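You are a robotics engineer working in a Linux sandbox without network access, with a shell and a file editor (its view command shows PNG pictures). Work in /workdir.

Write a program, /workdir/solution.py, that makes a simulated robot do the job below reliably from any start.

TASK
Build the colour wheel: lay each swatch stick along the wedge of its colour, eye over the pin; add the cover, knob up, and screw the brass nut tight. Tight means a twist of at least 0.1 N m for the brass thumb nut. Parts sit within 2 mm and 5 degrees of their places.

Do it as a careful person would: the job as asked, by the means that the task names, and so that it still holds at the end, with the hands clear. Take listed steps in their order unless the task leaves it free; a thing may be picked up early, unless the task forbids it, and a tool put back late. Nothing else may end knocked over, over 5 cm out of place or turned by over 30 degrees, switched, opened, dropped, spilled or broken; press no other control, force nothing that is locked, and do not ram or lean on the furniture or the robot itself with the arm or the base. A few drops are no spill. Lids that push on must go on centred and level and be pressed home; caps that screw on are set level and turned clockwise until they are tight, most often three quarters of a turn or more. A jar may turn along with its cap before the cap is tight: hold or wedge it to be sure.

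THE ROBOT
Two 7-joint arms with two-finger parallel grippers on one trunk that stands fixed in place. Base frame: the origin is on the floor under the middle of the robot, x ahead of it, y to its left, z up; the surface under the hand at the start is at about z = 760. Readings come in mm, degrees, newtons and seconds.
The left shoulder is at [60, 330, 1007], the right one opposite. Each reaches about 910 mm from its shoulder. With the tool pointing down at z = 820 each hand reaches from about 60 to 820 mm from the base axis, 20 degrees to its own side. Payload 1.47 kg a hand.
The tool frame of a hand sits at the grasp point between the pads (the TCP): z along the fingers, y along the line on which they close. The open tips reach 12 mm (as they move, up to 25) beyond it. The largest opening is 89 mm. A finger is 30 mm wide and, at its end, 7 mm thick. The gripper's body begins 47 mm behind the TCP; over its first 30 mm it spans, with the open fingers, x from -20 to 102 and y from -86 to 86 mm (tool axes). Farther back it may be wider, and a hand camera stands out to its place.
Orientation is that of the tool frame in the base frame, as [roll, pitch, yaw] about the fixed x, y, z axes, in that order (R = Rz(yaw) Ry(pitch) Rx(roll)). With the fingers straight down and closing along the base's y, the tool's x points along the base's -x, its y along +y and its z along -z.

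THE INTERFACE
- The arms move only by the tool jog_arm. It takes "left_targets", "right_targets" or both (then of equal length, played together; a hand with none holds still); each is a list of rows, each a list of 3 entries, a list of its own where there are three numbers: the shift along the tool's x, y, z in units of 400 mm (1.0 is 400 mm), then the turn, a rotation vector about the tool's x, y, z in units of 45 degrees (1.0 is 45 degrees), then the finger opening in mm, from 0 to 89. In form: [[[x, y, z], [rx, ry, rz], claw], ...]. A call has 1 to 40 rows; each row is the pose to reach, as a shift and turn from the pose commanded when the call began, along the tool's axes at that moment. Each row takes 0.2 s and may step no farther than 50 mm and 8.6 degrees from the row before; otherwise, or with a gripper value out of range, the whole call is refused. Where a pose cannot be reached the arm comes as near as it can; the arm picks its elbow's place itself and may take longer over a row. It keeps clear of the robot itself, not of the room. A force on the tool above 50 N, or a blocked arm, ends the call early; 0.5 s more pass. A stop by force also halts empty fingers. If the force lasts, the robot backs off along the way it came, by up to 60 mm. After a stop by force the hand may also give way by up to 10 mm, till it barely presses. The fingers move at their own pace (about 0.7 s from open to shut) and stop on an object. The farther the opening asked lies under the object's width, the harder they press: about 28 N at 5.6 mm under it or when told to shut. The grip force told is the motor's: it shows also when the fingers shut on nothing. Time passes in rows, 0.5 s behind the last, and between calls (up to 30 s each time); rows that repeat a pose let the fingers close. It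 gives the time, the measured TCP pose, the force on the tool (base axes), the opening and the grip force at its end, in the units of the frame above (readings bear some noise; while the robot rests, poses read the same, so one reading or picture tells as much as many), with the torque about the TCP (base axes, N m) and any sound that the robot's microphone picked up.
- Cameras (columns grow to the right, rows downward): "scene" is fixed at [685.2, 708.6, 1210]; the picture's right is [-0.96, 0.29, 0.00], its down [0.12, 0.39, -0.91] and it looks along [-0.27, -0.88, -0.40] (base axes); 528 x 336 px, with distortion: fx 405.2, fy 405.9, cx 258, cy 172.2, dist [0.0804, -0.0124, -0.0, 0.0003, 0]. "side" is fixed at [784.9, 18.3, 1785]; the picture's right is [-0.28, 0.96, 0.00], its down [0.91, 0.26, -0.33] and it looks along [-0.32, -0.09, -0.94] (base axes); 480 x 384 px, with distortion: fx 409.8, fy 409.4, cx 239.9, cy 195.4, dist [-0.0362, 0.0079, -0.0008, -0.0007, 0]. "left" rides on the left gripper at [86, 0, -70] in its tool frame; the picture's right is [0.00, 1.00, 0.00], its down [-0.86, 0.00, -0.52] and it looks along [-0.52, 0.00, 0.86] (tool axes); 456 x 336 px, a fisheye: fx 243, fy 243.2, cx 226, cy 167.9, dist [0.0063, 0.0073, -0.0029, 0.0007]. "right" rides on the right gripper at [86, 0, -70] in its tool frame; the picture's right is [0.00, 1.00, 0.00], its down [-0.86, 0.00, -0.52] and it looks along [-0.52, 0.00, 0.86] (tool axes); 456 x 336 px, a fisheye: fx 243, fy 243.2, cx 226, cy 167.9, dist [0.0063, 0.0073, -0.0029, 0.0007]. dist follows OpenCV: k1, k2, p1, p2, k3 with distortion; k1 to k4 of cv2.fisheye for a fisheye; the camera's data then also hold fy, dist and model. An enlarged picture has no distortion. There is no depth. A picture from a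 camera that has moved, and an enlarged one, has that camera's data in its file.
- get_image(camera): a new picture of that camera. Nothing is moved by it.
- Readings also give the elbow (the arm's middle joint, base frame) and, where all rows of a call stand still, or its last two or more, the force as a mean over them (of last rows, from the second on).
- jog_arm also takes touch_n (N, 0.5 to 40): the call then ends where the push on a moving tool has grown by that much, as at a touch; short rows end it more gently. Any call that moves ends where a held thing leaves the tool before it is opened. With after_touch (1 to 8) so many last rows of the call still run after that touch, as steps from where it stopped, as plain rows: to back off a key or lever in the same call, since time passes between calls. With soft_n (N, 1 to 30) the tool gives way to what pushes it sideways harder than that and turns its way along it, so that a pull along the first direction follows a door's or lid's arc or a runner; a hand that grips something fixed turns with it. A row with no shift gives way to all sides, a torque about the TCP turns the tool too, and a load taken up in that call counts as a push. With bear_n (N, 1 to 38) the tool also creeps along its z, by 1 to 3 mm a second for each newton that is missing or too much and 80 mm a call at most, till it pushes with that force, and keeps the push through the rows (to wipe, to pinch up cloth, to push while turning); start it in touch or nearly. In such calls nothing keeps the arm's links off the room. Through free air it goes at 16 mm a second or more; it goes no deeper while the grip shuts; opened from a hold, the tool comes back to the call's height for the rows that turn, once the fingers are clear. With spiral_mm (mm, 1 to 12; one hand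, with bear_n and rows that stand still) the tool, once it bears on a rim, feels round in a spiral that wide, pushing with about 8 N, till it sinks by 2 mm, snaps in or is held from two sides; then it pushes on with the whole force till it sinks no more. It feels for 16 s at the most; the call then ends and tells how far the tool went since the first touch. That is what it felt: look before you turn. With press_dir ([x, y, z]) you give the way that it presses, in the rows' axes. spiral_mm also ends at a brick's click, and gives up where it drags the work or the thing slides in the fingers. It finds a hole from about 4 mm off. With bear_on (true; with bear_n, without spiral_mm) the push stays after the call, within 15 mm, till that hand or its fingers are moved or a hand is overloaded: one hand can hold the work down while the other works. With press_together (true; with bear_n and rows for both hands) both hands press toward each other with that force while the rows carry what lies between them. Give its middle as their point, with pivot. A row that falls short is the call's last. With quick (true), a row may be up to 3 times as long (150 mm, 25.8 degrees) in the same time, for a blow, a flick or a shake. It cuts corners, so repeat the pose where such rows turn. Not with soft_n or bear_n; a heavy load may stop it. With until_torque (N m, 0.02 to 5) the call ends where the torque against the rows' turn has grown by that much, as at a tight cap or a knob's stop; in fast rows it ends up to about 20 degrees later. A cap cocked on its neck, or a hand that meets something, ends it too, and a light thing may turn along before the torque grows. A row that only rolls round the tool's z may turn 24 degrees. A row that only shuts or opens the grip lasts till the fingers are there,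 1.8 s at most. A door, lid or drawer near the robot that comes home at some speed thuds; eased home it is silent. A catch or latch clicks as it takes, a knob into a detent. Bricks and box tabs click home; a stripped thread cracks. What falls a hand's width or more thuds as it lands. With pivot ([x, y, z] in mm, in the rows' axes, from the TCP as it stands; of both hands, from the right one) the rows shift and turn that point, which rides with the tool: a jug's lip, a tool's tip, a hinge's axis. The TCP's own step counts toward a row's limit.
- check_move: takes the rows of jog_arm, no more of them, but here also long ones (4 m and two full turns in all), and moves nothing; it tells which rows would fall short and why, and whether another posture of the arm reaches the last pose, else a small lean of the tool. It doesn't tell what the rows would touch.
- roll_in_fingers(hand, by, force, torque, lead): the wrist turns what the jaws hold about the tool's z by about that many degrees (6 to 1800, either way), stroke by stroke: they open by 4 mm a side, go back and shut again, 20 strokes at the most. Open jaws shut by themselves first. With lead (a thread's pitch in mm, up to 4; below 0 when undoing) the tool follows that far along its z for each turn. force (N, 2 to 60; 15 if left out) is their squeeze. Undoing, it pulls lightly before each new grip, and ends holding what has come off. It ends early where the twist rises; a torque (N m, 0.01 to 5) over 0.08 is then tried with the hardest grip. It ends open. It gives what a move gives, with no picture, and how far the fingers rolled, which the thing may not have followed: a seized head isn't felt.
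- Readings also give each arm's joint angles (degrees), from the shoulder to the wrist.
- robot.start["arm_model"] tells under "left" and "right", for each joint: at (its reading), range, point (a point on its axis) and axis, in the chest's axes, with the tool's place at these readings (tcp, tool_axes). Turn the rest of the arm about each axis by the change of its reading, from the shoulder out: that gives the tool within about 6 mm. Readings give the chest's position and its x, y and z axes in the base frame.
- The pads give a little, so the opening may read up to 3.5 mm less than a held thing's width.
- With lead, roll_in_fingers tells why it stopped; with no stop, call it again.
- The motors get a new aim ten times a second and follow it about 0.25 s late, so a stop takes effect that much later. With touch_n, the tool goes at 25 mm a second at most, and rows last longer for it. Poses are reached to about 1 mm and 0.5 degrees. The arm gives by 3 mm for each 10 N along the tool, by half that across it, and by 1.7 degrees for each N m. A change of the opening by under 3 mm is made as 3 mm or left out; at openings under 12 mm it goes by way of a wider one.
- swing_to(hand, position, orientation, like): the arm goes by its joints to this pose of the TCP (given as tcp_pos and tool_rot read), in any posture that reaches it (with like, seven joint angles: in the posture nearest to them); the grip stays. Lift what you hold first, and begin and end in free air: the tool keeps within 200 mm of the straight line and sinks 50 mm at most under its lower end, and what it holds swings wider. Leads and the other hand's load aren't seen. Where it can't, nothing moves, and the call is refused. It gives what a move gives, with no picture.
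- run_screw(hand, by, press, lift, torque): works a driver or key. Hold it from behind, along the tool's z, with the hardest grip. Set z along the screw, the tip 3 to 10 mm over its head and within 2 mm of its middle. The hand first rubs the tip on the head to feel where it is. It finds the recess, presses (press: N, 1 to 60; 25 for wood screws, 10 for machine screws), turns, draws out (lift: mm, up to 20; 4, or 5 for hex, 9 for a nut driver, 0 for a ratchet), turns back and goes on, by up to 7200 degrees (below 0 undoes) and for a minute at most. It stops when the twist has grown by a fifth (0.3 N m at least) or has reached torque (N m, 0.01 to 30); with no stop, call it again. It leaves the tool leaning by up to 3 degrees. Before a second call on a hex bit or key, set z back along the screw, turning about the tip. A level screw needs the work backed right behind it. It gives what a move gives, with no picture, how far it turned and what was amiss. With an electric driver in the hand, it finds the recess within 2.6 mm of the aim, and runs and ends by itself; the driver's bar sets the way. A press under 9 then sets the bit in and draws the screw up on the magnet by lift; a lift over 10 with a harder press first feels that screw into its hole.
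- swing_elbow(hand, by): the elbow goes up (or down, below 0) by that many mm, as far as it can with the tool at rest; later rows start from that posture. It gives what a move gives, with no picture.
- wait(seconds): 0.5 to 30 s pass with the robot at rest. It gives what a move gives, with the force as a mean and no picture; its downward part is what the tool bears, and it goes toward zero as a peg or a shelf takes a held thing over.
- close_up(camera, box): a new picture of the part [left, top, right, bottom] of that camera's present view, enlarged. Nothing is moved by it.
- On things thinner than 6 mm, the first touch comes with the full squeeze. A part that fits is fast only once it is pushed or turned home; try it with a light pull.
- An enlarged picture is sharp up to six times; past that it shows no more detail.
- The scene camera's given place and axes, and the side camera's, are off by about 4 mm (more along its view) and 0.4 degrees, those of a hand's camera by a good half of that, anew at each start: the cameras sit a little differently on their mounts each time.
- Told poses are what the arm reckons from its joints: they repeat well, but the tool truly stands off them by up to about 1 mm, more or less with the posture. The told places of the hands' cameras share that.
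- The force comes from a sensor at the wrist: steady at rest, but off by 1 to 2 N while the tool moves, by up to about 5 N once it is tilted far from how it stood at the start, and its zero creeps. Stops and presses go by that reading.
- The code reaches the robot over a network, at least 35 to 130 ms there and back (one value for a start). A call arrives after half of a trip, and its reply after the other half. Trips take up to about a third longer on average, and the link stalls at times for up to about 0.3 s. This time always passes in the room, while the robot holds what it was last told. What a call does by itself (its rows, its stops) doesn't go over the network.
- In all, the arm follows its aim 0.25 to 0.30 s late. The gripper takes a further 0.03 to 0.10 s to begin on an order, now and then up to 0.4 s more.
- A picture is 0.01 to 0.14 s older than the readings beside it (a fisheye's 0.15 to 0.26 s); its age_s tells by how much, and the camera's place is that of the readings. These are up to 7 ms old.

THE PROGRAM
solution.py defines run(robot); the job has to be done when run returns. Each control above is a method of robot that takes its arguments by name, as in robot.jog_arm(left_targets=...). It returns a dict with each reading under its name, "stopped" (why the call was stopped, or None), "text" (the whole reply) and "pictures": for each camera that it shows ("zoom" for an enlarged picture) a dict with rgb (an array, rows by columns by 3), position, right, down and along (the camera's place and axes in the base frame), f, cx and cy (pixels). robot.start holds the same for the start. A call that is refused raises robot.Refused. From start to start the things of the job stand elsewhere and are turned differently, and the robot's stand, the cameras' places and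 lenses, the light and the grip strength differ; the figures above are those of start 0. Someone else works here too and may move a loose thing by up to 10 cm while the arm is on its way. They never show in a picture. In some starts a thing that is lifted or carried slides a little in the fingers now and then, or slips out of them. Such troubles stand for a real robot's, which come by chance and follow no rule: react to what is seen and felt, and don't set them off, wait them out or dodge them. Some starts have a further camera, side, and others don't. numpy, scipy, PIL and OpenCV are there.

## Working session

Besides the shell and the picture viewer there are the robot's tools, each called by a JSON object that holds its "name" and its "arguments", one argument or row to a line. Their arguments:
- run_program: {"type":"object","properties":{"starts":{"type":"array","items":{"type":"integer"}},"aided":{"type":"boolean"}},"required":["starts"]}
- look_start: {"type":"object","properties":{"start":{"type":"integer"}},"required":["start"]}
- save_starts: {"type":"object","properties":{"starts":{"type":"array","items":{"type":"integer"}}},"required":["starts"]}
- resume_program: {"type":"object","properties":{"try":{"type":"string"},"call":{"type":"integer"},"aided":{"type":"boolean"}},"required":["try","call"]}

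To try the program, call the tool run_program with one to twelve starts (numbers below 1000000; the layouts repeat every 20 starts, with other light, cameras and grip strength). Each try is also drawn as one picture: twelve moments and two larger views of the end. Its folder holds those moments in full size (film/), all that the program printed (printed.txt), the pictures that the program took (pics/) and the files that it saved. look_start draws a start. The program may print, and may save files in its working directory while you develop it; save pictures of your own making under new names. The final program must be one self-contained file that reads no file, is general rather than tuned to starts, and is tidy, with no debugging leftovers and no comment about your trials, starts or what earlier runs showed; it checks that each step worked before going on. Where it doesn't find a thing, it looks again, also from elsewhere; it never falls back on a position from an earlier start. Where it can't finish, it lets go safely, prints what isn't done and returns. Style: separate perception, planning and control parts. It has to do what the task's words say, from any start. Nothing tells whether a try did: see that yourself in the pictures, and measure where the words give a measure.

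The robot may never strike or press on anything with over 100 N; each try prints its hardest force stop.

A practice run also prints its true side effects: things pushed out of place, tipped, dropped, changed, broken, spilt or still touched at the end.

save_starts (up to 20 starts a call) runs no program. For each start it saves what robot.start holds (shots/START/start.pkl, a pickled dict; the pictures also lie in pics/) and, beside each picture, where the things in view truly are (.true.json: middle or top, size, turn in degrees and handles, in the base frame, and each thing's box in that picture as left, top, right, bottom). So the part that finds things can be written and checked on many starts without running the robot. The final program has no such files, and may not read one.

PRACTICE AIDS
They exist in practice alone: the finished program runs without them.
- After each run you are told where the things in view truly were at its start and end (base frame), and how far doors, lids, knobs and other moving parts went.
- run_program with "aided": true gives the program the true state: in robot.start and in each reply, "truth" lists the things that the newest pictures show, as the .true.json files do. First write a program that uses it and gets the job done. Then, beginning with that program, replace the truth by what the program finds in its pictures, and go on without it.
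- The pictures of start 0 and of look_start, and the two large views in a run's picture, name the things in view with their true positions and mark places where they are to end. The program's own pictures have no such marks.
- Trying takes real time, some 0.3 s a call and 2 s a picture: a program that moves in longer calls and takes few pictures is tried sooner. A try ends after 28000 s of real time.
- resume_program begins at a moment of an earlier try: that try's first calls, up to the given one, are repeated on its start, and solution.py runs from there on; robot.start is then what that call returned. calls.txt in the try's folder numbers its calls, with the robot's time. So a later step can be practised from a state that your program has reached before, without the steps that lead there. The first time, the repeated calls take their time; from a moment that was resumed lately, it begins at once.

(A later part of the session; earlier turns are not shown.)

```bash
cd /workdir && cat src/c_*.py
```

```text
# ======================================================================================
# Perception
# ======================================================================================

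class View:
    """An undistorted picture of a hand camera, placed by the tool's pose and the mount."""

    def __init__(self, picture, tool, mount, opening):
        self.image = picture["rgb"].astype(np.float32)
        self.focal = picture["f"]
        self.centre = np.array([picture["cx"], picture["cy"]])
        self.tool, self.opening = tool, opening
        self.pose = tool @ mount

    @property
    def eye(self):
        return self.pose[:3, 3]

    def project(self, points):
        local = apply(inverse(self.pose), points)
        return self.centre + self.focal * local[..., :2] / np.maximum(local[..., 2:], 1e-3)

    def rays(self, pixels):
        flat = (np.asarray(pixels, float) - self.centre) / self.focal
        return np.concatenate([flat, np.ones_like(flat[..., :1])], axis=-1) @ self.pose[:3, :3].T

    def on_level(self, pixels, height):
        rays = self.rays(pixels)
        return self.eye + rays * (height - self.eye[2]) / rays[..., 2:]

    def scale(self, points):
        """Pixels per mm at these points."""
        return self.focal / np.maximum((points - self.eye) @ self.pose[:3, 2], 1.0)

    def is_close(self, point):
        """Whether a thing at this point shows large enough to tell its height from its size."""
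        return self.scale(point) > 1.4

    def sample(self, pixels):
        grid = np.asarray(pixels, np.float32)
        flat = grid.reshape(len(grid), -1, 2)
        values = cv2.remap(self.image, flat, None, cv2.INTER_LINEAR, borderMode=cv2.BORDER_REPLICATE)
        return values.reshape(*grid.shape[:-1], 3)

    def frames(self, points):
        pixels = self.project(points)
        size = np.array(self.image.shape[1::-1])
        return np.all((pixels > 3) & (pixels < size - 4), axis=-1)

    def shows(self, points):
        """Which points lie in the picture and are not hidden by the hand."""
        local = apply(inverse(self.tool), points)
        toward = apply(inverse(self.tool), self.eye) - local
        toward[np.abs(toward) < 1e-9] = 1e-9
        tip, inner = fingertip_reach(self.opening), self.opening / 2
        boxes = [((-40, -90, -90), (25, 90, -45))]
        for sign in (1, -1):
            boxes += [((-16, sign * (inner + 0.3), -60), (16, sign * (inner + 8.5), tip + 1)),
                      ((-16, sign * (inner + 4), -60), (16, sign * (inner + 24), tip - 17))]
        clear = self.frames(points)
        for corner, opposite in boxes:
            first, second = (corner - local) / toward, (opposite - local) / toward
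            enter = np.maximum(np.minimum(first, second).max(axis=-1), 0)
            clear &= enter >= np.minimum(np.maximum(first, second).min(axis=-1), 1)
        return clear


@dataclass
class Fit:
    pose: np.ndarray
    support: float
    error: float
    count: int


def match_edges(view, edges, reach):
    """Looks across each edge for the colour step that belongs to it.

    Gives the plane through the camera in which each found edge lies, and its strength.
    """
    pixels = view.project(edges.points)
    along = unit(view.project(edges.points + 0.1 * edges.tangents) - pixels)
    across = np.c_[along[:, 1], -along[:, 0]]
    scale = np.median(view.scale(edges.points))
    span = max(reach * scale, 1.5)
    pitch = max(0.5, span / 24)
    offsets = pitch * np.arange(-np.ceil(span / pitch) - 6, np.ceil(span / pitch) + 7)
    sideways = np.linspace(-1, 1, 5) * max(1.0, 0.5 * scale)
    grid = (pixels[:, None, None] + offsets[None, :, None, None] * across[:, None, None]
            + sideways[None, None, :, None] * along[:, None, None])
    profile = view.sample(grid).mean(axis=2)
    slope = ndimage.gaussian_filter1d(profile, 1.8, axis=1, order=1) / 0.5
    known = np.any(edges.steps != 0, axis=1)[:, None]
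    response = np.where(known, np.einsum("nsc,nc->ns", slope, edges.steps), np.linalg.norm(slope, axis=2))
    peak = (response >= np.roll(response, 1, 1)) & (response > np.roll(response, -1, 1))
    merit = np.sqrt(np.clip(response, 0, 40)) * np.exp(-0.7 * (offsets / span) ** 2)
    merit = np.where(peak & (np.abs(offsets) <= span), merit, 0)
    rows, best = np.arange(len(pixels)), np.clip(merit.argmax(axis=1), 1, len(offsets) - 2)
    before, top, after = (response[rows, best + k] for k in (-1, 0, 1))
    fraction = np.clip(0.5 * (before - after) / np.minimum(before - 2 * top + after, -1e-6), -1, 1)
    found = pixels + (offsets[best] + pitch * fraction)[:, None] * across
    planes = unit(np.cross(view.rays(found), view.rays(found + along)))
    return planes, np.where(merit[rows, best] > 0, top, 0)


def fit_part(model, views, guess, freedom, reaches=(4, 2, 1, 0.6), masked=True):
    """Refines a part's pose on its edges; freedom is how far each of the six axes may be off."""
    pose, stiffness = guess.copy(), np.diag(1.0 / np.square(freedom))
    for reach in reaches:
        points, planes, eyes, strengths, grains = [], [], [], [], []
        for view in views:
            edges = model(apply(inverse(pose), view.eye))
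            world = apply(pose, edges.points)
            edges = edges.only(view.shows(world) if masked else view.frames(world))
            if len(edges.points) < 8:
                continue
            found, strength = match_edges(view, edges.placed(pose), reach)
            points.append(edges.points)
            planes.append(found)
            strengths.append(strength)
            eyes.append(found @ view.eye)
            grains.append(np.maximum(0.25, 0.8 / view.scale(apply(pose, edges.points))))
        if not points:
            return Fit(guess, 0.0, np.inf, 0)
        points, planes = np.vstack(points), np.vstack(planes)
        eyes, strengths, grains = map(np.concatenate, (eyes, strengths, grains))
        trust = np.clip((strengths - 1.5) / 5.0, 0, 1)
        for width in np.geomspace(reach, reach / 5, 5):
            misses = np.sum(planes * apply(pose, points), axis=1) - eyes
            normals = planes @ pose[:3, :3]
            slopes = np.c_[normals, np.radians(np.cross(points, normals))]
            weights = trust / (1 + (misses / np.maximum(width, grains)) ** 2) ** 2 / (2 * grains) ** 2
            normal = slopes.T @ (weights[:, None] * slopes) + stiffness
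            pull = slopes.T @ (weights * misses) + stiffness @ untwist(inverse(guess) @ pose)
            pose = pose @ twist(-np.linalg.solve(normal, pull))
    misses = np.sum(planes * apply(pose, points), axis=1) - eyes
    hits = trust * np.exp(-0.5 * (misses / grains) ** 2)
    return Fit(pose, hits.mean(), np.sqrt(np.sum(hits * misses ** 2) / max(hits.sum(), 1e-6)), len(hits))


def best_fit(model, views, guesses, freedom, reaches=(4, 2, 1, 0.6), masked=True):
    """The best supported fit; of many guesses, only those that begin well are followed up."""
    if len(guesses) > 9:
        trials = [fit_part(model, views, guess, freedom, reaches[:2], masked) for guess in guesses]
        guesses = [trial.pose for trial in sorted(trials, key=lambda trial: -trial.support)[:4]]
        reaches = reaches[1:]
    fits = [fit_part(model, views, guess, freedom, reaches, masked) for guess in guesses]
    return max(fits, key=lambda fit: fit.support)


def calibrate_mount(picture, opening):
    """Where the camera truly sits on the hand, from a picture of the fingers."""
    view, edges = View(picture, np.eye(4), CAMERA_MOUNT, opening), finger_edges(opening)
    guesses = [shift(*(CAMERA_MOUNT[:3, :3] @ (across, down, 0)))
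               for across in (-3, 0, 3) for down in (-3, 0, 3)]
    fit = best_fit(lambda eye: edges, [view], guesses, [3, 3, 3, 0.01, 0.01, 0.01],
                   reaches=(3, 2, 1, 0.6), masked=False)
    return inverse(fit.pose) @ CAMERA_MOUNT, fit.support


class Plan:
    """A view redrawn as seen from straight above at one level; rows run along x, columns along y."""

    def __init__(self, view, height, grain=1.0):
        width, rows = view.image.shape[1::-1]
        corners = view.on_level([(0, 0), (width, 0), (0, rows), (width, rows)], height)[:, :2]
        low = np.maximum(corners.min(axis=0), view.eye[:2] - 420)
        high = np.minimum(corners.max(axis=0), view.eye[:2] + 420)
        xs, ys = (np.arange(a, max(b, a + 100), grain) for a, b in zip(low, high))
        self.points = np.stack(np.broadcast_arrays(xs[:, None], ys[None], height), axis=-1)
        self.grain, self.height = grain, height
        self.image = view.sample(view.project(self.points))
        coarse = view.shows(self.points[::4, ::4]).astype(np.uint8)
        self.seen = cv2.erode(np.kron(coarse, np.ones((4, 4), np.uint8))[:len(xs), :len(ys)], np.ones((7, 7)))
        along_x, along_y = (ndimage.gaussian_filter(self.image, (1, 1, 0), order=order)
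                            for order in ((1, 0, 0), (0, 1, 0)))
        xx, yy, xy = (np.sum(a * b, axis=2) for a, b in ((along_x,) * 2, (along_y,) * 2, (along_x, along_y)))
        self.grain_field = np.dstack([xx - yy, 2 * xy]) * (self.seen / (xx + yy + 16))[..., None]

    def likeness(self, edges):
        """How well the picture's edges run like the given ones, for each place of their origin."""
        half = int(np.abs(edges.points[:, :2]).max() / self.grain) + 3
        kernel = np.zeros((2 * half + 1, 2 * half + 1, 2), np.float32)
        cells = np.round(edges.points[:, :2] / self.grain).astype(int) + half
        twice = 2 * np.arctan2(edges.tangents[:, 0], -edges.tangents[:, 1])
        np.add.at(kernel, (cells[:, 0], cells[:, 1]), np.c_[np.cos(twice), np.sin(twice)] / len(cells))
        padded = cv2.copyMakeBorder(self.grain_field.astype(np.float32), *[half] * 4, cv2.BORDER_CONSTANT)
        return cv2.matchTemplate(padded, kernel, cv2.TM_CCORR)

    def search(self, edges, yaws, count, spacing, least):
        """The best places and turns for a flat outline."""
        best, best_yaw = np.full(self.seen.shape, -1.0), np.zeros(self.seen.shape)
        for yaw in yaws:
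            score = self.likeness(edges.placed(turn("z", yaw)))
            best_yaw[score > best] = yaw
            best = np.maximum(best, score)
        return [(best[cell], flat_pose(self.points[cell], best_yaw[cell]))
                for cell in self.peaks(best, count, spacing, least)]

    def peaks(self, score, count, spacing, least):
        top = (score == ndimage.maximum_filter(score, int(2 * spacing / self.grain) + 1)) & (score > least)
        return sorted(zip(*np.nonzero(top)), key=lambda cell: -score[cell])[:count]


def head_colour(view, stick):
    """Colour of the dullest part of a stick's head, with its shaft taken for ivory; None if hidden."""
    head = apply(stick, [(u, v, 2) for u in np.arange(49.0, 68.0, 2.0) for v in (-3, 0, 3)])
    shaft = apply(stick, [(u, v, 2) for u in np.arange(20.0, 43.0, 2.0) for v in (-1, 1)])
    head, shaft = head[view.shows(head)], shaft[view.shows(shaft)]
    if len(head) < 15 or len(shaft) < 8:
        return None
    colours = view.sample(view.project(head))
    dullest = colours[np.argsort(colours.sum(axis=1))[:len(colours) // 2]]
    return np.median(dullest, axis=0) * IVORY / np.median(view.sample(view.project(shaft)), axis=0)


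def fit_wheel(view, guess):
    """The wheel's pose near a guess, its turn read from the colours; None if it is not there."""
    rough = fit_part(wheel_edges, [view], guess, (6, 6, 1, 0.01, 0.01, 5), reaches=(8, 5, 3))
    spots = [radius * direction(side) for radius in (40, 46, 52) for side in (-10.5, 10.5)]
    seen = {}
    for index, angle in enumerate(WEDGE_ANGLE.values()):
        points = apply(rough.pose @ turn("z", angle), spots)
        points = points[view.shows(points)]
        if len(points) >= 2:
            seen[index] = np.median(view.sample(view.project(points)), axis=0)
    if len(seen) < 3:
        return None
    palette, found = np.array(list(COLOURS.values()), float), np.array(list(seen.values()))
    likeness = [np.sum(unit((found - found.mean(axis=0)).ravel()) * unit((known - known.mean(axis=0)).ravel()))
                for known in (palette[(np.array(list(seen)) + steps) % 12] for steps in range(12))]
    turned = rough.pose @ turn("z", 30 * np.argmax(likeness))
    freedom = (3, 3, 3, 0.5, 0.5, 2) if view.is_close(guess[:3, 3]) else (3, 3, 0.01, 0.01, 0.01, 2)
    fit = fit_part(wheel_edges, [view], turned, freedom, reaches=(2, 1, 0.6, 0.6))
    sure = max(likeness) > (0.3 if np.argmax(likeness) == 0 else 0.6)
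    return fit if sure and fit.support > 0.45 and fit.count > 50 else None


def find_wheel(view):
    places = Plan(view, TABLE_Z + PLATE_HEIGHT).search(WHEEL_EDGES, range(0, 30, 3), 2, 30, 0.3)
    fits = [fit for fit in (fit_wheel(view, pose) for _, pose in places) if fit]
    return max(fits, key=lambda fit: fit.support * fit.count, default=None)


def sight_line(view, point):
    """The step along the view's line of sight through a point that rises by 1 mm."""
    return (point - view.eye) / (point[2] - view.eye[2])


def fit_stick(views, guess, fallen=False):
    """A loose stick's pose near a guess from the first view; None if it is not there.

    A fallen stick may lie at any height and tipped toward either end.
    """
    middle = apply(guess, STICK.middle)
    sight, close = sight_line(views[0], middle), views[0].is_close(middle)
    if not close:
        guesses = [shift(*(rise * sight)) @ guess for rise in (0, -13)]
        fit = best_fit(stick_edges, views, guesses, (5, 5, 0.01, 0.01, 0.01, 5), reaches=(3, 2, 1))
    elif fallen:
        guesses = [shift(*((height - middle[2]) * sight)) @ turned_about(levelled_stick(guess), STICK.middle, pitch)
                   for height in (762, 770, 778, 786, 794) for pitch in (turn("y", tip) for tip in (0, -14, 14, -28, 28))]
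        fit = best_fit(stick_edges, views, guesses, (5, 5, 5, 0.5, 7, 5), reaches=(4, 2.5, 1.5, 1, 0.6, 0.6))
    else:
        guesses = [guess @ shift(along) for along in (0, -3, 3)]
        fit = best_fit(stick_edges, views, guesses, (5, 5, 4, 0.5, 2, 5), reaches=(4, 2, 1, 0.6, 0.6))
    found = fit.support > (0.55 if close else 0.67) and fit.count > 70 * len(views)
    return fit if found and is_ivory(views[0], fit.pose) else None


def levelled_stick(stick):
    return flat_pose(apply(stick, STICK.middle), heading(stick[:3, 0])) @ shift(*-np.array(STICK.middle))


def is_ivory(view, stick):
    shaft = apply(stick, [(u, 0, 2) for u in np.arange(10.0, 42.0, 2.0)])
    red, green, blue = np.median(view.sample(view.project(shaft)), axis=0)
    return 0.66 * red < blue < 1.05 * red and 0.8 * red < green < 1.15 * red


def find_sticks(view, known=()):
    """The sticks in a view, but for the known ones."""
    close = view.is_close(view.on_level(view.centre, RAIL_Z))
    outline = STICK_EDGES.placed(shift(-33))
    found = []
    for _, pose in Plan(view, RAIL_Z + 2).search(outline, range(0, 360, 4), 30, 6, 0.5 if close else 0.58):
        for guess in (pose @ shift(-33), pose @ turn("z", 180) @ shift(-33))[:1 + close]:
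            taken = [*known, *(fit.pose for fit in found if fit.support > 0.75)]
            if not any(same_stick(guess, other) for other in taken):
                fit = fit_stick([view], guess, fallen=True)
                if fit and not any(same_stick(fit.pose, other) for other in taken):
                    found.append(fit)
    return found


def locate_stick(views, guess):
    """A stick's pose from close views from several sides, when it is known only roughly."""
    fit = fit_stick(views, guess, fallen=True)
    if fit and fit.support > 0.75:
        return fit
    middle = apply(guess, STICK.middle)
    near = [seen.pose for seen in find_sticks(views[0]) if np.linalg.norm(apply(seen.pose, STICK.middle) - middle) < 25]
    fits = [fit, *(fit_stick(views, pose, fallen=True) for pose in near)]
    return max(filter(None, fits), key=lambda fit: fit.support, default=None)


def same_stick(first, second):
    first, second = levelled_stick(first), levelled_stick(second)
    along, across, _ = apply(inverse(second) @ first, STICK.middle) - STICK.middle
    return abs(along) < 45 and abs(across) < 9 and abs(first[:3, 0] @ second[:3, 0]) > 0.96


def name_sticks(shades, names):
    """Gives each stick one of the colour names, from the head colours seen of it.

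    Glare only adds white light, so each stick is judged by its dullest sighting. Gives, for
    each name used, the stick's index and how much worse the next best naming of it would be.
    """
    glares = np.linspace(0, 1, 21) ** 2
    palette = (np.array([COLOURS[name] for name in names]) / 255) ** 2.2
    looks = 255 * (palette[:, None] + glares[None, :, None]) ** (1 / 2.2)
    dullest = np.array([min(seen, key=np.sum) for seen in shades])
    misfit = np.linalg.norm(dullest[:, None, None] - looks[None], axis=3) + 70 * np.sqrt(glares)
    cost = misfit.min(axis=2)
    pairs = linear_sum_assignment(cost)
    named = {}
    for stick, name in zip(*pairs):
        barred = cost.copy()
        barred[stick, name] = 1e3
        named[names[name]] = stick, barred[linear_sum_assignment(barred)].sum() - cost[pairs].sum()
    return named


def misnamed(views, wheel, colours):
    """Those of the wedges of these colours whose sticks have clearly been mixed up."""
    shades = {colour: [head_colour(view, seat_of(wheel, colour)) for view in views] for colour in colours}
    shades = {colour: seen for colour, seen in shades.items() if all(shade is not None for shade in seen)}
    named = name_sticks(list(shades.values()), list(COLOURS)) if shades else {}
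    wrong = {list(shades)[index] for name, (index, margin) in named.items()
             if name != list(shades)[index] and margin > 60}
    return wrong if len(wrong) > 1 else set()


def is_at_seat(stick, seat):
    """Whether a stick's pose is flat along its wedge, with the eye round the pin."""
    marks = np.array([(0, 0, 0), (40, 0, 0)])
    eye, neck = apply(inverse(seat) @ stick, marks) - marks
    return np.hypot(*eye[:2]) < 1.5 and abs(neck[1]) < 1.5 and max(eye[2], neck[2]) < 3.5


def is_seated(view, wheel, colour, covered=False):
    seat = seat_of(wheel, colour)
    guesses = [seat, seat @ shift(3), seat @ shift(-3)]
    if covered:
        fit = best_fit(covered_stick_edges, [view], guesses, (2, 2, 0.1, 0.1, 0.1, 1), reaches=(1.5, 1, 0.6, 0.6))
    else:
        guesses += [seat @ shift(z=7) @ turn("y", 9), seat @ shift(z=6)]
        fit = best_fit(stick_edges, [view], guesses, (2, 2, 2, 0.5, 2, 3), reaches=(1.5, 1, 0.6, 0.6))
    return fit.support > 0.45 and is_at_seat(fit.pose, seat)


NUT_ON_RIM = Edges.join([line_edge([(x, -11, 0), (x, 11, 0)], 1.0) for x in (-6.3, 6.3)]
                        + [line_edge([(-4, y, 0), (4, y, 0)], 2.0) for y in range(-8, 9, 2)])


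def round_candidates(view, kind):
    """Places in a view that may be the middle of the cover or the nut, each with a score."""
    if kind is COVER:
        places = []
        for height in (BOARD_Z + COVER_DISC, BOARD_Z + 26):
            plan = Plan(view, height)
            score = plan.likeness(Edges.join([arc_edge(radius, 0, 72) for radius in (31.7, 30.7)]))
            places += [(score[cell], plan.points[cell] + [0, 0, 2.5]) for cell in plan.peaks(score, 3, 10, 0.4)]
        return places
    plan = Plan(view, BOARD_Z + NUT_HEIGHT - 2)
    level = np.log(plan.image + 8)
    hole = ndimage.gaussian_filter(level[..., 0], 2)
    face = ndimage.gaussian_filter(level[..., 0], 6)
    yellow = ndimage.gaussian_filter(level[..., 1] - level[..., 2], 6) > 0.2
    flat = plan.likeness(Edges.join([arc_edge(12, 0, 36), arc_edge(3.6, 0, 24)])) + np.clip(face - hole, -0.5, 0.4)
    on_rim = np.max([plan.likeness(NUT_ON_RIM.placed(turn("z", yaw))) for yaw in range(0, 180, 10)], axis=0)
    score = np.maximum(flat, on_rim) * yellow
    return [(score[cell], plan.points[cell] - [0, 0, 6.5]) for cell in plan.peaks(score, 4, 10, 0.45)]


def fit_round(views, kind, middle):
    """Pose of the cover or the nut near a place in the first view, however it is tipped; None if not there."""
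    tips = (14, 32) if kind is COVER else (27, 58, 90)
    postures = [np.eye(4)] + [turn("z", way) @ turn("y", tip) for tip in tips for way in range(0, 360, 30)]
    sight = sight_line(views[0], middle)
    guesses = [shift(*(middle + rise * sight)) @ posture @ shift(*-np.array(kind.middle))
               for rise in (0, -7, 10) for posture in postures]
    fit = best_fit(kind.edges, views, guesses, (6, 6, 5, 12, 12, 0.01), reaches=(5, 3, 2, 1, 0.6, 0.6))
    if tilt_of(fit.pose) > 90:
        fit.pose = fit.pose @ NUT_FLIP
    return fit if fit.support > 0.55 and looks_like(views[0], kind, fit.pose) else None


def looks_like(view, kind, pose):
    """Whether the thing at this pose has the dark bore of its kind, or the nut's brass rim."""
    def colours(edges):
        return view.sample(view.project(apply(pose, edges.points)))

    top, eye = 2 * kind.middle[2], apply(inverse(pose), view.eye)
    if shows_face(eye, top, 35):
        bore, face = (np.median(colours(arc_edge(radius, top, 16)), axis=0) for radius in (2.0, 8.0))
        return bore.sum() < 0.8 * face.sum() and (face[2] < 0.85 * face[0] if kind is NUT else face[2] > 0.6 * face[0])
    rim = colours(arc_edge(NUT_RADIUS, NUT_HEIGHT / 2, 40, span=heading(eye) + np.array([-45, 45])))
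    return kind is NUT and np.median(rim[:, 2] / (rim[:, 0] + 1)) < 0.7 and rim[:, 1].std() > 0.08 * rim[:, 1].mean()


def post_height(wheel, part):
    """How far above the plate a round part sits level on the post; None if it does not."""
    place = inverse(wheel) @ part
    return place[2, 3] if np.hypot(*place[:2, 3]) < 2.5 and tilt_of(place) < 8 else None


def height_on_post(view, wheel, kind):
    """The height at which a view shows the cover or the nut level on the post; None if it does not."""
    heights = (4, 7, 10) if kind is COVER else (23, 26, 29, 32)
    guesses = [wheel @ shift(z=height) for height in heights]
    fit = best_fit(kind.edges, [view], guesses, (1, 1, 3, 3, 3, 0.01), reaches=(2, 1, 0.6, 0.6))
    if fit.support < 0.45:
        return None
    if kind is NUT:
        face, cover = (np.median(view.sample(view.project(apply(pose, edges.points))), axis=0) for pose, edges in
                       ((fit.pose, arc_edge(8, NUT_HEIGHT, 24)), (wheel, arc_edge(27, 11, 24))))
        if face[2] / face[0] > 0.88 * cover[2] / cover[0]:
            return None
    return post_height(wheel, fit.pose)


def fit_held(view, kind, held):
    """Pose of the part in the fingers, which may have slid or swung since it lay at held."""
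    tip = fingertip_reach(view.opening) - 4
    guesses = [view.tool @ shift(along, 0, tip + down) @ turn("y", swing) @ shift(z=-tip) @ held
               for along, down in ((0, 0), (3, 0), (-3, 0), (6, 0), (-6, 0), (0, 3))
               for swing in (0, -7, 7, -15, 15, -25)]
    fits = [fit_part(kind.edges, [view], guess, (3, 2, 3, 2, 6, 3 if kind is STICK else 0.01),
                     reaches=(2, 1, 0.6, 0.6)) for guess in guesses]
    fit = max(fits, key=lambda fit: fit.support - 0.004 * sum(gap(fit.pose, guesses[0])))
    return fit if fit.support > 0.45 and fit.count > 25 else None


class TableMap:
    """Where the table top is bare, from wide views."""
    ORIGIN, GRAIN, SHAPE = np.array([340.0, -800.0]), 2.0, (330, 720)

    def __init__(self, views):
        self.cells = self.ORIGIN + self.GRAIN * np.dstack(np.indices(self.SHAPE))
        self.bare = np.zeros(self.SHAPE, bool)
        for view in views:
            bare = np.ones(self.SHAPE, bool)
            colours = view.image.reshape(-1, 3)
            warm = (colours[:, 2] < 0.6 * colours[:, 0]) & (colours[:, 0] > 60)
            if not warm.any():
                continue
            wood = np.median(unit(colours[warm] + 4), axis=0)
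            for height in (TABLE_Z, BOARD_Z):
                points = np.dstack([self.cells, np.full(self.SHAPE, height)])
                tints = unit(cv2.blur(view.sample(view.project(points)), (2, 2)) + 4)
                bare &= view.shows(points) & (np.linalg.norm(tints - wood, axis=2) < 0.11)
            self.bare |= bare
        self.bare = ndimage.median_filter(self.bare, 3)

    def room(self, vacated=()):
        """A function that tells how far points are from anything, once the given discs are empty."""
        bare = self.bare.copy()
        for centre, radius in vacated:
            bare |= np.linalg.norm(self.cells - centre[:2], axis=2) < radius
        distance = ndimage.distance_transform_edt(bare) * self.GRAIN

        def room_at(points):
            cells = np.round((np.asarray(points)[..., :2] - self.ORIGIN) / self.GRAIN).astype(int)
            cells = np.clip(cells, 0, np.array(self.SHAPE) - 1)
            return distance[cells[..., 0], cells[..., 1]]
        return room_at
```

```bash
cd /workdir && cat src/d_*.py src/e_*.py
```

```text
# ======================================================================================
# Planning
# ======================================================================================

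SIDES = ("right", "left")
CARRY_Z = 827.0


@dataclass
class Pick:
    """A way to take a part that lies at a pose.

    The grasp is the tool's pose in the part's frame. The fingers go down open till they reach
    it or touch something; they may stop short of it by the margin.
    """
    side: str
    part: np.ndarray
    grasp: np.ndarray
    opening: float
    margin: float
    cost: float

    @property
    def tool(self):
        return self.part @ self.grasp


# ---- Reach ---------------------------------------------------------------------------

def outward(side, point):
    return heading(np.asarray(point)[:3] - SHOULDERS[side])


def nearest_side(point):
    return min(SIDES, key=lambda side: np.linalg.norm((SHOULDERS[side] - point[:3])[:2]))


def sideways(point):
    """The level direction across the nearer arm's way to a point."""
    return direction(outward(nearest_side(point), point) + 90)


def roll_of(side, tool):
    """How far the hand's camera is turned from pointing away from the shoulder."""
    wrist = apply(tool, (0, 0, -247))
    return wrap(heading(tool[:3, 1]) + 90 - outward(side, wrist))


def lean_of(tool):
    """How far the fingertips are swung toward the camera's side."""
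    return np.degrees(np.arctan2(tool[2, 0], -tool[2, 2]))


def slack_of(side, tool):
    """How far the arm is from being fully stretched."""
    wrist = apply(tool, (0, 0, -247)) - SHOULDERS[side]
    along = wrist @ tool[:3, 2]
    return 645 - np.hypot(along, np.linalg.norm(wrist - along * tool[:3, 2]) - 76)


def in_reach(side, tool, roll=105, slack=8):
    return (abs(roll_of(side, tool)) <= roll
            and min(slack_of(side, tool), slack_of(side, shift(z=55) @ tool)) >= slack)


# ---- Poses and paths in free air -----------------------------------------------------

def finger_corners(tool, opening):
    tip = fingertip_reach(opening)
    return apply(tool, [(x, y, tip) for x in (-15, 15) for y in (-opening / 2 - 7.5, opening / 2 + 7.5)])


def raised_to(tool, height):
    """The tool pose lifted, where needed, till its fingertips are at this height."""
    return shift(z=max(0.0, height - finger_corners(tool, 28)[:, 2].min())) @ tool


def viewing_pose(side, point, height, lean=20.0, offset=(0, 0, 0)):
    """Tool pose with the camera over a point and off by an offset, or as near as the arm reaches."""
    yaw = outward(side, point)
    for back in range(0, 400, 10):
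        tool = tool_pose((0, 0, 0), yaw, min(lean + back / 4, max(lean, 32)))
        eye = np.asarray(point) + offset + [0, 0, height] - back * direction(yaw)
        tool[:3, 3] = eye - tool[:3, :3] @ CAMERA_MOUNT[:3, 3]
        if slack_of(side, tool) > 12:
            break
    return tool


def survey_pose(x, y, height=1180.0):
    tool = tool_pose((0, 0, 0), 0, 15)
    return shift(*((x, y, height) - tool[:3, :3] @ CAMERA_MOUNT[:3, 3])) @ tool


def parking_pose(side):
    position = (440, 560 if side == "left" else -580, 1020)
    return tool_pose(position, outward(side, position), 0)


def path_through(poses, pace, swing):
    """Poses in even steps of at most pace mm and swing degrees, from the first on through the rest."""
    path = []
    for start, end in zip(poses, poses[1:]):
        step = untwist(inverse(start) @ end)
        count = int(max(1, np.ceil(np.linalg.norm(step[:3]) / pace), np.ceil(np.linalg.norm(step[3:]) / swing)))
        path += [start @ twist(step * k / count) for k in range(1, count + 1)]
    return path


def route(side, start, target, height):
    """Waypoints up to a safe height, across without winding up the wrist, and down to the target."""
    first, last = raised_to(start, height), raised_to(target, height)
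    if abs(roll_of(side, last) - roll_of(side, first)) < 130:
        return [first, last, target]
    middle = (first[:3, 3] + last[:3, 3]) / 2
    return [first, raised_to(tool_pose(middle, outward(side, middle), 15), height), last, target]


# ---- Grasps --------------------------------------------------------------------------

def pinch(tip, yaw, lean, width):
    """Tool pose with the middle of its fingertips at a point, once they are shut on this width."""
    return tool_pose(tip, yaw, lean) @ shift(z=-fingertip_reach(width))


def round_grasp(height, yaw, lean, width):
    """Grasp of an upright round thing with the fingers' low corner at this height.

    A leaning hand takes it nearer to that corner, so as to cover more of it.
    """
    corner = flat_pose((0, 0, height), yaw) @ turn("y", -lean) @ shift(min(9.0, 0.4 * lean))
    rise = (15 - min(9.0, 0.4 * lean)) * np.sin(np.radians(lean))
    return pinch(corner[:3, 3] + [0, 0, rise], yaw, lean, width)


def crowding(tool, opening, obstacles):
    """How deep the open fingers would sink into the obstacles, which are points on their tops."""
    x, y, z = apply(inverse(tool), obstacles).T
    beside, depth = np.abs(y) - opening / 2, fingertip_reach(opening) - z
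    by_tips = depth[(np.abs(x) < 16) & (beside < 8.5)]
    by_knuckles = depth[(np.abs(x) < 17) & (beside < 25)] - 17
    return max(by_tips.max(initial=-99), by_knuckles.max(initial=-99))


def with_tries(picks, tried):
    """The picks, the best first; those like tool poses tried before count as worse."""
    for pick in picks:
        pick.cost += sum(160 for tool in tried if np.all(np.less(gap(tool, pick.tool), (5, 5))))
    return sorted(picks, key=lambda pick: pick.cost)


# ---- Sticks --------------------------------------------------------------------------

def lies_on_rails(stick):
    return tilt_of(stick) < 3 and abs(apply(stick, STICK.middle)[2] - RAIL_Z - 2) < 2


def stick_grasps(stick):
    """Tool poses on a stick, each with how much deeper it feels for the ground, and its cost.

    On the rails, the head has room under it. Elsewhere the fingers' low corner goes down to
    the stick's underside, a little beyond the spot that they pinch.
    """
    if lies_on_rails(stick):
        yield stick @ pinch((55.5, 0, -2.0), 180, 15, STICK.width), 0.0, 0.0
        yield stick @ pinch((55.5, 0, -1.5), 180, 22, STICK.width), 0.0, 60.0
    styles = ((0, 19), (0, 28), (0, 5), (6, 15), (12, 7.5), (18, 5), (25, 3.4))
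    for spot, facing, (lean, beyond) in itertools.product((57, 24, 0), (180, 0), styles):
        yaw, probe = heading(stick[:3, 0]) + facing, 1.0 if lean else 3.0
        corner = apply(stick, (spot, 0, 0)) - beyond * direction(yaw) - [0, 0, 1.7 + probe]
        tool = pinch(corner, yaw, lean, STICK.width) @ shift(15)
        yield tool, probe, 150 + 3 * lean + abs(spot - 40) / 2 + (40 if beyond == 28 or (lean, beyond) == (0, 5) else 0)


def stick_picks(stick, obstacles, tried):
    """All ways to take a stick, the best first."""
    obstacles = obstacles[np.linalg.norm(obstacles - apply(stick, STICK.middle), axis=1) < 100]
    picks = []
    for tool, probe, cost in stick_grasps(stick):
        for opening, extra in ((STICK.opening, 0), (20, 40)):
            sunk = crowding(tool, opening, obstacles) - probe
            if sunk < 1.5:
                cost += extra + 50 * max(0.0, sunk)
                picks += [Pick(side, stick, inverse(stick) @ tool, opening, probe + 2, cost)
                          for side in SIDES if in_reach(side, tool, roll=145)]
                break
    return with_tries(picks, tried)


def suits_seat(grasp):
    """Whether a hand that holds a stick like this sees its eye and keeps clear of the wheel."""
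    return (grasp[0, 0] < -0.7 and lean_of(grasp) > -15 and grasp[0, 3] > 25
            and crowding(seat_of(np.eye(4), "red") @ grasp, STICK.width, WHEEL_TOP) < -0.4)


def laying_cost(pick, seat):
    tool = seat @ pick.grasp
    return pick.cost + abs(roll_of(pick.side, tool)) / 2 if in_reach(pick.side, tool, roll=100) else np.inf


def next_stick(wheel, picks, busy_side):
    """The colour to lay next and how to take it; None if no wedge of these sticks is within reach.

    The picks are listed by colour, and all suit the seat.
    """
    options = [(laying_cost(pick, seat_of(wheel, colour)) + 200 * (pick.side != busy_side), colour, pick)
               for colour in picks for pick in picks[colour]]
    cost, colour, pick = min(options, key=lambda option: option[0], default=(np.inf, None, None))
    return (colour, pick) if np.isfinite(cost) else None


def best_wheel_turn(wheel, picks):
    """The turn of the wheel that brings most wedges of these sticks within easy reach, if any."""
    def worth(angle):
        total = 0.0
        for colour in picks:
            seats = [seat_of(wheel @ turn("z", angle + error), colour) for error in (-5, 5)]
            cost = max(min((laying_cost(pick, seat) for pick in picks[colour]), default=np.inf) for seat in seats)
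            total += 1 / (1 + cost / 300)
        return total

    worths = {angle: worth(angle) for angle in range(-170, 181, 10)}
    angle = max(worths, key=lambda angle: worths[angle] * (1 - abs(angle) / 4000))
    return angle if worths[angle] > 0 else None


def can_lay(wheel, side, grasp, margin=0.0):
    """Whether this hand reaches a stick's seat once the wedge is turned toward it."""
    facing = flat_pose(wheel[:3, 3], outward(side, wheel[:3, 3]) + 180) @ shift(PIN_CIRCLE, 0, 2)
    return in_reach(side, facing @ grasp, slack=20 + margin)


# ---- The wheel -----------------------------------------------------------------------

def screwing_sides(wheel, slack=8):
    """The hands that can stand upright over the post, the nearer one first."""
    tool = tool_pose(apply(wheel, (0, 0, 50)), 0)
    return sorted((side for side in SIDES if slack_of(side, tool) >= slack), key=lambda side: -slack_of(side, tool))


def wheel_suits(wheel, picks, margin=0.0):
    """Whether the nut can be screwed here, and each stick that can be taken laid."""
    return bool(screwing_sides(wheel, 8 + margin)) and all(
        any(can_lay(wheel, pick.side, pick.grasp, margin) for pick in ways) for ways in picks.values() if ways)


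def free_wheel_place(wheel, room_at, suits):
    """The nearest place on the bare table that suits and that the wheel can be slid to, if any."""
    steps = patch(range(-180, 181, 5), range(-180, 181, 5), 0)
    paths = wheel[:3, 3] + steps[:, None] * np.linspace(0, 1, 12)[:, None]
    room = room_at(paths)
    steps = steps[(room.min(axis=1) >= WHEEL_RADIUS + 1) & (room[:, -1] >= WHEEL_RADIUS + 3)]
    costs = np.linalg.norm(steps, axis=1) - np.minimum(room_at(wheel[:3, 3] + steps), 90)
    return next((shift(*step) @ wheel for step in steps[np.argsort(costs)] if suits(shift(*step) @ wheel)), None)


def wheel_pick(wheel, target, lowest, width):
    """How to take the wheel by its post, with the fingers above the given height over its plate."""
    angle = wrap(heading(target[:3, 0]) - heading(wheel[:3, 0]))
    for lean in range(0, 41, 5):
        for side in sorted(SIDES, key=lambda side: side != nearest_side(wheel[:3, 3])):
            yaw = outward(side, wheel[:3, 3]) - angle / 2 - heading(wheel[:3, 0])
            grasp = round_grasp(lowest, yaw, lean, width)
            if all(in_reach(side, pose @ grasp, slack=4) for pose in (wheel, target)):
                return Pick(side, wheel, grasp, width + 16, 3.0, lean)
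    return None


# ---- The cover and the nut -----------------------------------------------------------

def round_picks(kind, part, obstacles, room_at, tried):
    """All ways to take the cover by its knob or the nut by its rim, the best first.

    Below the level of the boards, the fingers may meet one, unless the table is seen to be bare there.
    """
    obstacles = obstacles[np.linalg.norm(obstacles - apply(part, kind.middle), axis=1) < 80]
    on_table = lowest_point(kind, part) < BOARD_Z - 4 and not 6 < tilt_of(part) < 80
    part = part @ turn("z", heading(part[2, :2]))
    poses = [part, part @ NUT_FLIP] if kind is NUT and tilt_of(part) > 45 else [part]
    picks = []
    for pose, yaw, lean in itertools.product(poses, range(0, 360, 10), range(0, 96 if kind is NUT else 56, 5)):
        posture = pose @ tool_pose((0, 0, 0), yaw, lean)
        if not -6 < lean_of(posture) < 48 or abs(posture[2, 1]) > 0.35:
            continue
        options = []
        for cost, grip in round_grips(kind, lean):
            tool = pose @ turn("z", yaw) @ grip
            corners = finger_corners(tool, kind.opening)
            if corners[:, 2].min() > TABLE_Z + 1 and crowding(tool, kind.opening, obstacles) < -0.5:
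                clear = corners[:, 2].min() > BOARD_Z + 0.5 or (on_table and has_room(corners, room_at))
                options.append((cost + (0 if clear else 100), tool))
                if clear:
                    break
        if options:
            cost, tool = min(options, key=lambda option: option[0])
            cost += lean + abs(lean_of(tool)) / 4 + 40 * abs(tool[2, 1])
            picks += [Pick(side, pose, inverse(pose) @ tool, kind.opening, 2.5, cost + abs(roll_of(side, tool)) / 8)
                      for side in SIDES if in_reach(side, tool, roll=130)]
    return with_tries(picks, tried)


@functools.lru_cache(maxsize=None)
def round_grips(kind, lean):
    """Grasps of the cover's knob or the nut's rim by a leaning hand, each with its cost, the best first.

    The pads touch the nut along two lines beside its axis; the more they miss of these, the worse.
    """
    if kind is COVER:
        return [(0.0, round_grasp(COVER_DISC + 1.2, 0, lean, kind.width))]
    sine, cosine = np.sin(np.radians(lean)), np.cos(np.radians(lean))
    line, grips = np.arange(-6.0, 6.5), []
    for across, depth in itertools.product((0, 4, 8, 11), np.arange(4.5, -4.0, -1.0)):
        missed = np.sum((np.abs(line * sine - across) > 13.5) | (depth + line * cosine < 0.5 + 0.5 * sine))
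        if missed <= 8:
            grip = pinch(kind.middle, 0, lean, kind.width) @ shift(across, 0, depth)
            grips.append((2 * missed + abs(across - 0.2 * min(lean, 90 - lean)) / 2 + 4.5 - depth, grip))
    return sorted(grips, key=lambda grip: grip[0])


def lowest_point(kind, part):
    tilt = np.radians(tilt_of(part))
    return apply(part, kind.middle)[2] - kind.middle[2] * abs(np.cos(tilt)) - kind.radius * np.sin(tilt)


def has_room(corners, room_at):
    """Whether the table is bare under both fingers."""
    shares = np.linspace(0, 1, 7)[:, None]
    return all(room_at(corners[k] + shares * (corners[k + 2] - corners[k])).min() >= 4 for k in (0, 1))


def post_target(pick, seat):
    """The pose on the seat to which the hand can bring a round part; None if it cannot."""
    target = flat_pose(seat[:3, 3], outward(pick.side, seat[:3, 3]) - heading(pick.grasp[:3, 1]) - 90)
    reached = lean_of(pick.grasp) < 56 and in_reach(pick.side, shift(z=20) @ target @ pick.grasp)
    return target if reached else None


def upright_on(seat, part):
    """The part's pose on a seat's axis, reached with the least turning."""
    return seat @ turn("z", heading((inverse(seat) @ part)[:3, 0]))


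# ---- Setting things aside ------------------------------------------------------------

def aside_pose(kind, pick, takers, wheel, room_at):
    """Tool pose that sets a part on the bare table, where one of the takers can take it from above.

    Where the hand cannot lean far enough to hold it level, it is left to tip over by itself.
    """
    lean = lean_of(pick.grasp)
    grasp = turned_about(np.eye(4), kind.middle, make_pose(rotation=Rotation.from_rotvec(
        (np.clip(lean, 0, 45) - lean) * pick.grasp[:3, 1], degrees=True).as_matrix())) @ pick.grasp
    places = patch(range(400, 860, 15), range(-760, 600, 15), TABLE_Z - kind.underside)
    clearance = kind.radius + 22
    free = (room_at(places) >= clearance) & (np.linalg.norm(places - wheel[:3, 3], axis=1) > HEADS_RADIUS + clearance)
    distances = np.linalg.norm(places - pick.part[:3, 3], axis=1) + np.linalg.norm(places - wheel[:3, 3], axis=1)
    for place in places[free][np.argsort(distances[free])]:
        for taker, roll in itertools.product(takers, (0, 40, -40, 80, -80)):
            yaw = outward(taker, place) + roll
            if not in_reach(taker, pinch(place - 24 * direction(yaw), yaw, 0, kind.width), slack=25):
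                continue
            for part_yaw in [yaw + 180] if kind is STICK else [yaw - heading(grasp[:3, 1]) - 90]:
                tool = flat_pose(place, part_yaw) @ shift(-kind.middle[0]) @ grasp
                if in_reach(pick.side, tool, roll=115):
                    return tool
    return None


# ======================================================================================
# Control
# ======================================================================================

class Setback(Exception):
    """A step went wrong; a fresh look at the table may show how to go on."""


class Arm:
    """One arm with its gripper and its camera."""
    EASY_JOINTS = [0, 20, 0, 100, 0, 60, 0]

    def __init__(self, robot, side):
        self.robot, self.side = robot, side
        self.lens = robot.start["pictures"][side]
        self.mount, self.calibrated = CAMERA_MOUNT, False
        self.opening = 89.0
        self.read(robot.start)

    def read(self, reply):
        def reading(name):
            return np.array(reply[f"{self.side}_{name}"], float)

        rotation = Rotation.from_euler("xyz", reading("tool_rot"), degrees=True).as_matrix()
        self.pose = make_pose(reading("tcp_pos"), rotation)
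        self.width, self.joints = float(reading("width")), reading("joint angles")
        self.force, self.torque = reading("wrist_force"), reading("ft_torque")
        return reply

    @property
    def fingertips(self):
        return apply(self.pose, (0, 0, fingertip_reach(self.width)))

    # ---- Moving ----------------------------------------------------------------------

    def rows(self, poses):
        steps = (untwist(inverse(self.pose) @ pose) for pose in poses)
        return {f"{self.side}_targets": [[(step[:3] / 400).tolist(), (step[3:] / 45).tolist(), self.opening]
                                         for step in steps]}

    def move(self, *targets, opening=None, pace=40.0, swing=7.5, rest=2, **options):
        """Goes through the targets in straight lines; gives why the move was cut short, or None."""
        if opening is not None:
            self.opening = float(opening)
        path = path_through([self.pose, *targets], pace, swing)
        path += path[-1:] * rest
        while path:
            reply = self.read(self.robot.jog_arm(**self.rows(path[:40]), **options))
            if reply["stopped"]:
                return reply["stopped"]
            if np.any(np.greater(gap(self.pose, path[:40][-1]), (6, 4))):
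                return "the pose is out of reach"
            path = path[40:] and path_through([self.pose, path[40]], pace, swing) + path[41:]
        return None

    def go(self, *targets, **options):
        """A move through free air, which nothing should stop."""
        stopped = self.move(*targets, **options)
        if stopped:
            raise Setback(f"the {self.side} arm was stopped: {stopped}")

    def travel(self, target, height=850.0, **options):
        self.go(*route(self.side, self.pose, target, height), **options)

    def lower(self, *targets, force):
        """Goes slowly toward the last target till it touches; gives how far above it the hand stopped."""
        self.move(*targets, pace=4.0, rest=1, touch_n=force)
        return self.pose[2, 3] - targets[-1][2, 3]

    def set_fingers(self, opening):
        self.move(self.pose, opening=opening, rest=3)

    def roll(self, angle, **options):
        """Turns what lies between the fingers, stroke by stroke."""
        self.read(self.robot.roll_in_fingers(hand=self.side, by=float(angle), force=15, **options))
        self.opening = self.width

    def centre_wrist(self):
        self.move(self.pose @ turn("z", -self.joints[6] / 2), self.pose @ turn("z", -self.joints[6]), swing=15)

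    def is_wound_up(self):
        """Whether the joints have drifted toward the ends of their ranges."""
        return np.abs(self.joints[[0, 2, 4]]).max() > 125 or self.joints[1] < -15

    def unwind(self, target):
        """Goes to the target, high in free air, with the joints in the middle of their ranges."""
        orientation = Rotation.from_matrix(target[:3, :3]).as_euler("xyz", degrees=True)
        joints = [outward(self.side, target[:3, 3]), *self.EASY_JOINTS[1:]]
        self.read(self.robot.swing_to(hand=self.side, position=target[:3, 3].tolist(),
                                      orientation=orientation.tolist(), like=joints))

    def park(self):
        """Goes out of the other arm's way, and unwinds the joints if they need it."""
        home = parking_pose(self.side)
        if gap(self.pose, home)[0] > 10 and not self.is_wound_up():
            self.move(*route(self.side, self.pose, home, 900))
        if gap(self.pose, home)[0] > 10 or self.is_wound_up():
            self.move(raised_to(self.pose, 910))
            if self.fingertips[2] < 880:
                raise Setback(f"the {self.side} arm cannot rise")
            self.unwind(home)

    # ---- Looking ---------------------------------------------------------------------

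    def picture(self, box):
        return self.robot.close_up(camera=self.side, box=[int(edge) for edge in box])["pictures"]["zoom"]

    def look_wide(self):
        return View(self.picture((96, 0, 356, 205)), self.pose, self.mount, self.width)

    def look(self, point, radius):
        """An enlarged view of what lies within a radius round a point."""
        local = apply(inverse(self.pose @ self.mount), point)
        off_axis = np.arctan2(np.hypot(*local[:2]), local[2])
        middle = (self.lens["cx"], self.lens["cy"]) + self.lens["f"] * off_axis * unit(local[:2])
        half = np.clip(self.lens["f"] * np.arctan(radius / np.linalg.norm(local)), 30, 140)
        middle = np.clip(middle, half, np.array(self.lens["rgb"].shape[1::-1]) - half)
        return View(self.picture((*(middle - half), *(middle + half))), self.pose, self.mount, self.width)

    def calibrate(self):
        """Measures the camera's mount against the fingers, with the table behind them."""
        self.set_fingers(50)
        mount, support = calibrate_mount(self.picture((146, 165, 306, 275)), self.width)
        if support > 0.6:
            self.mount, self.calibrated = mount, True
```

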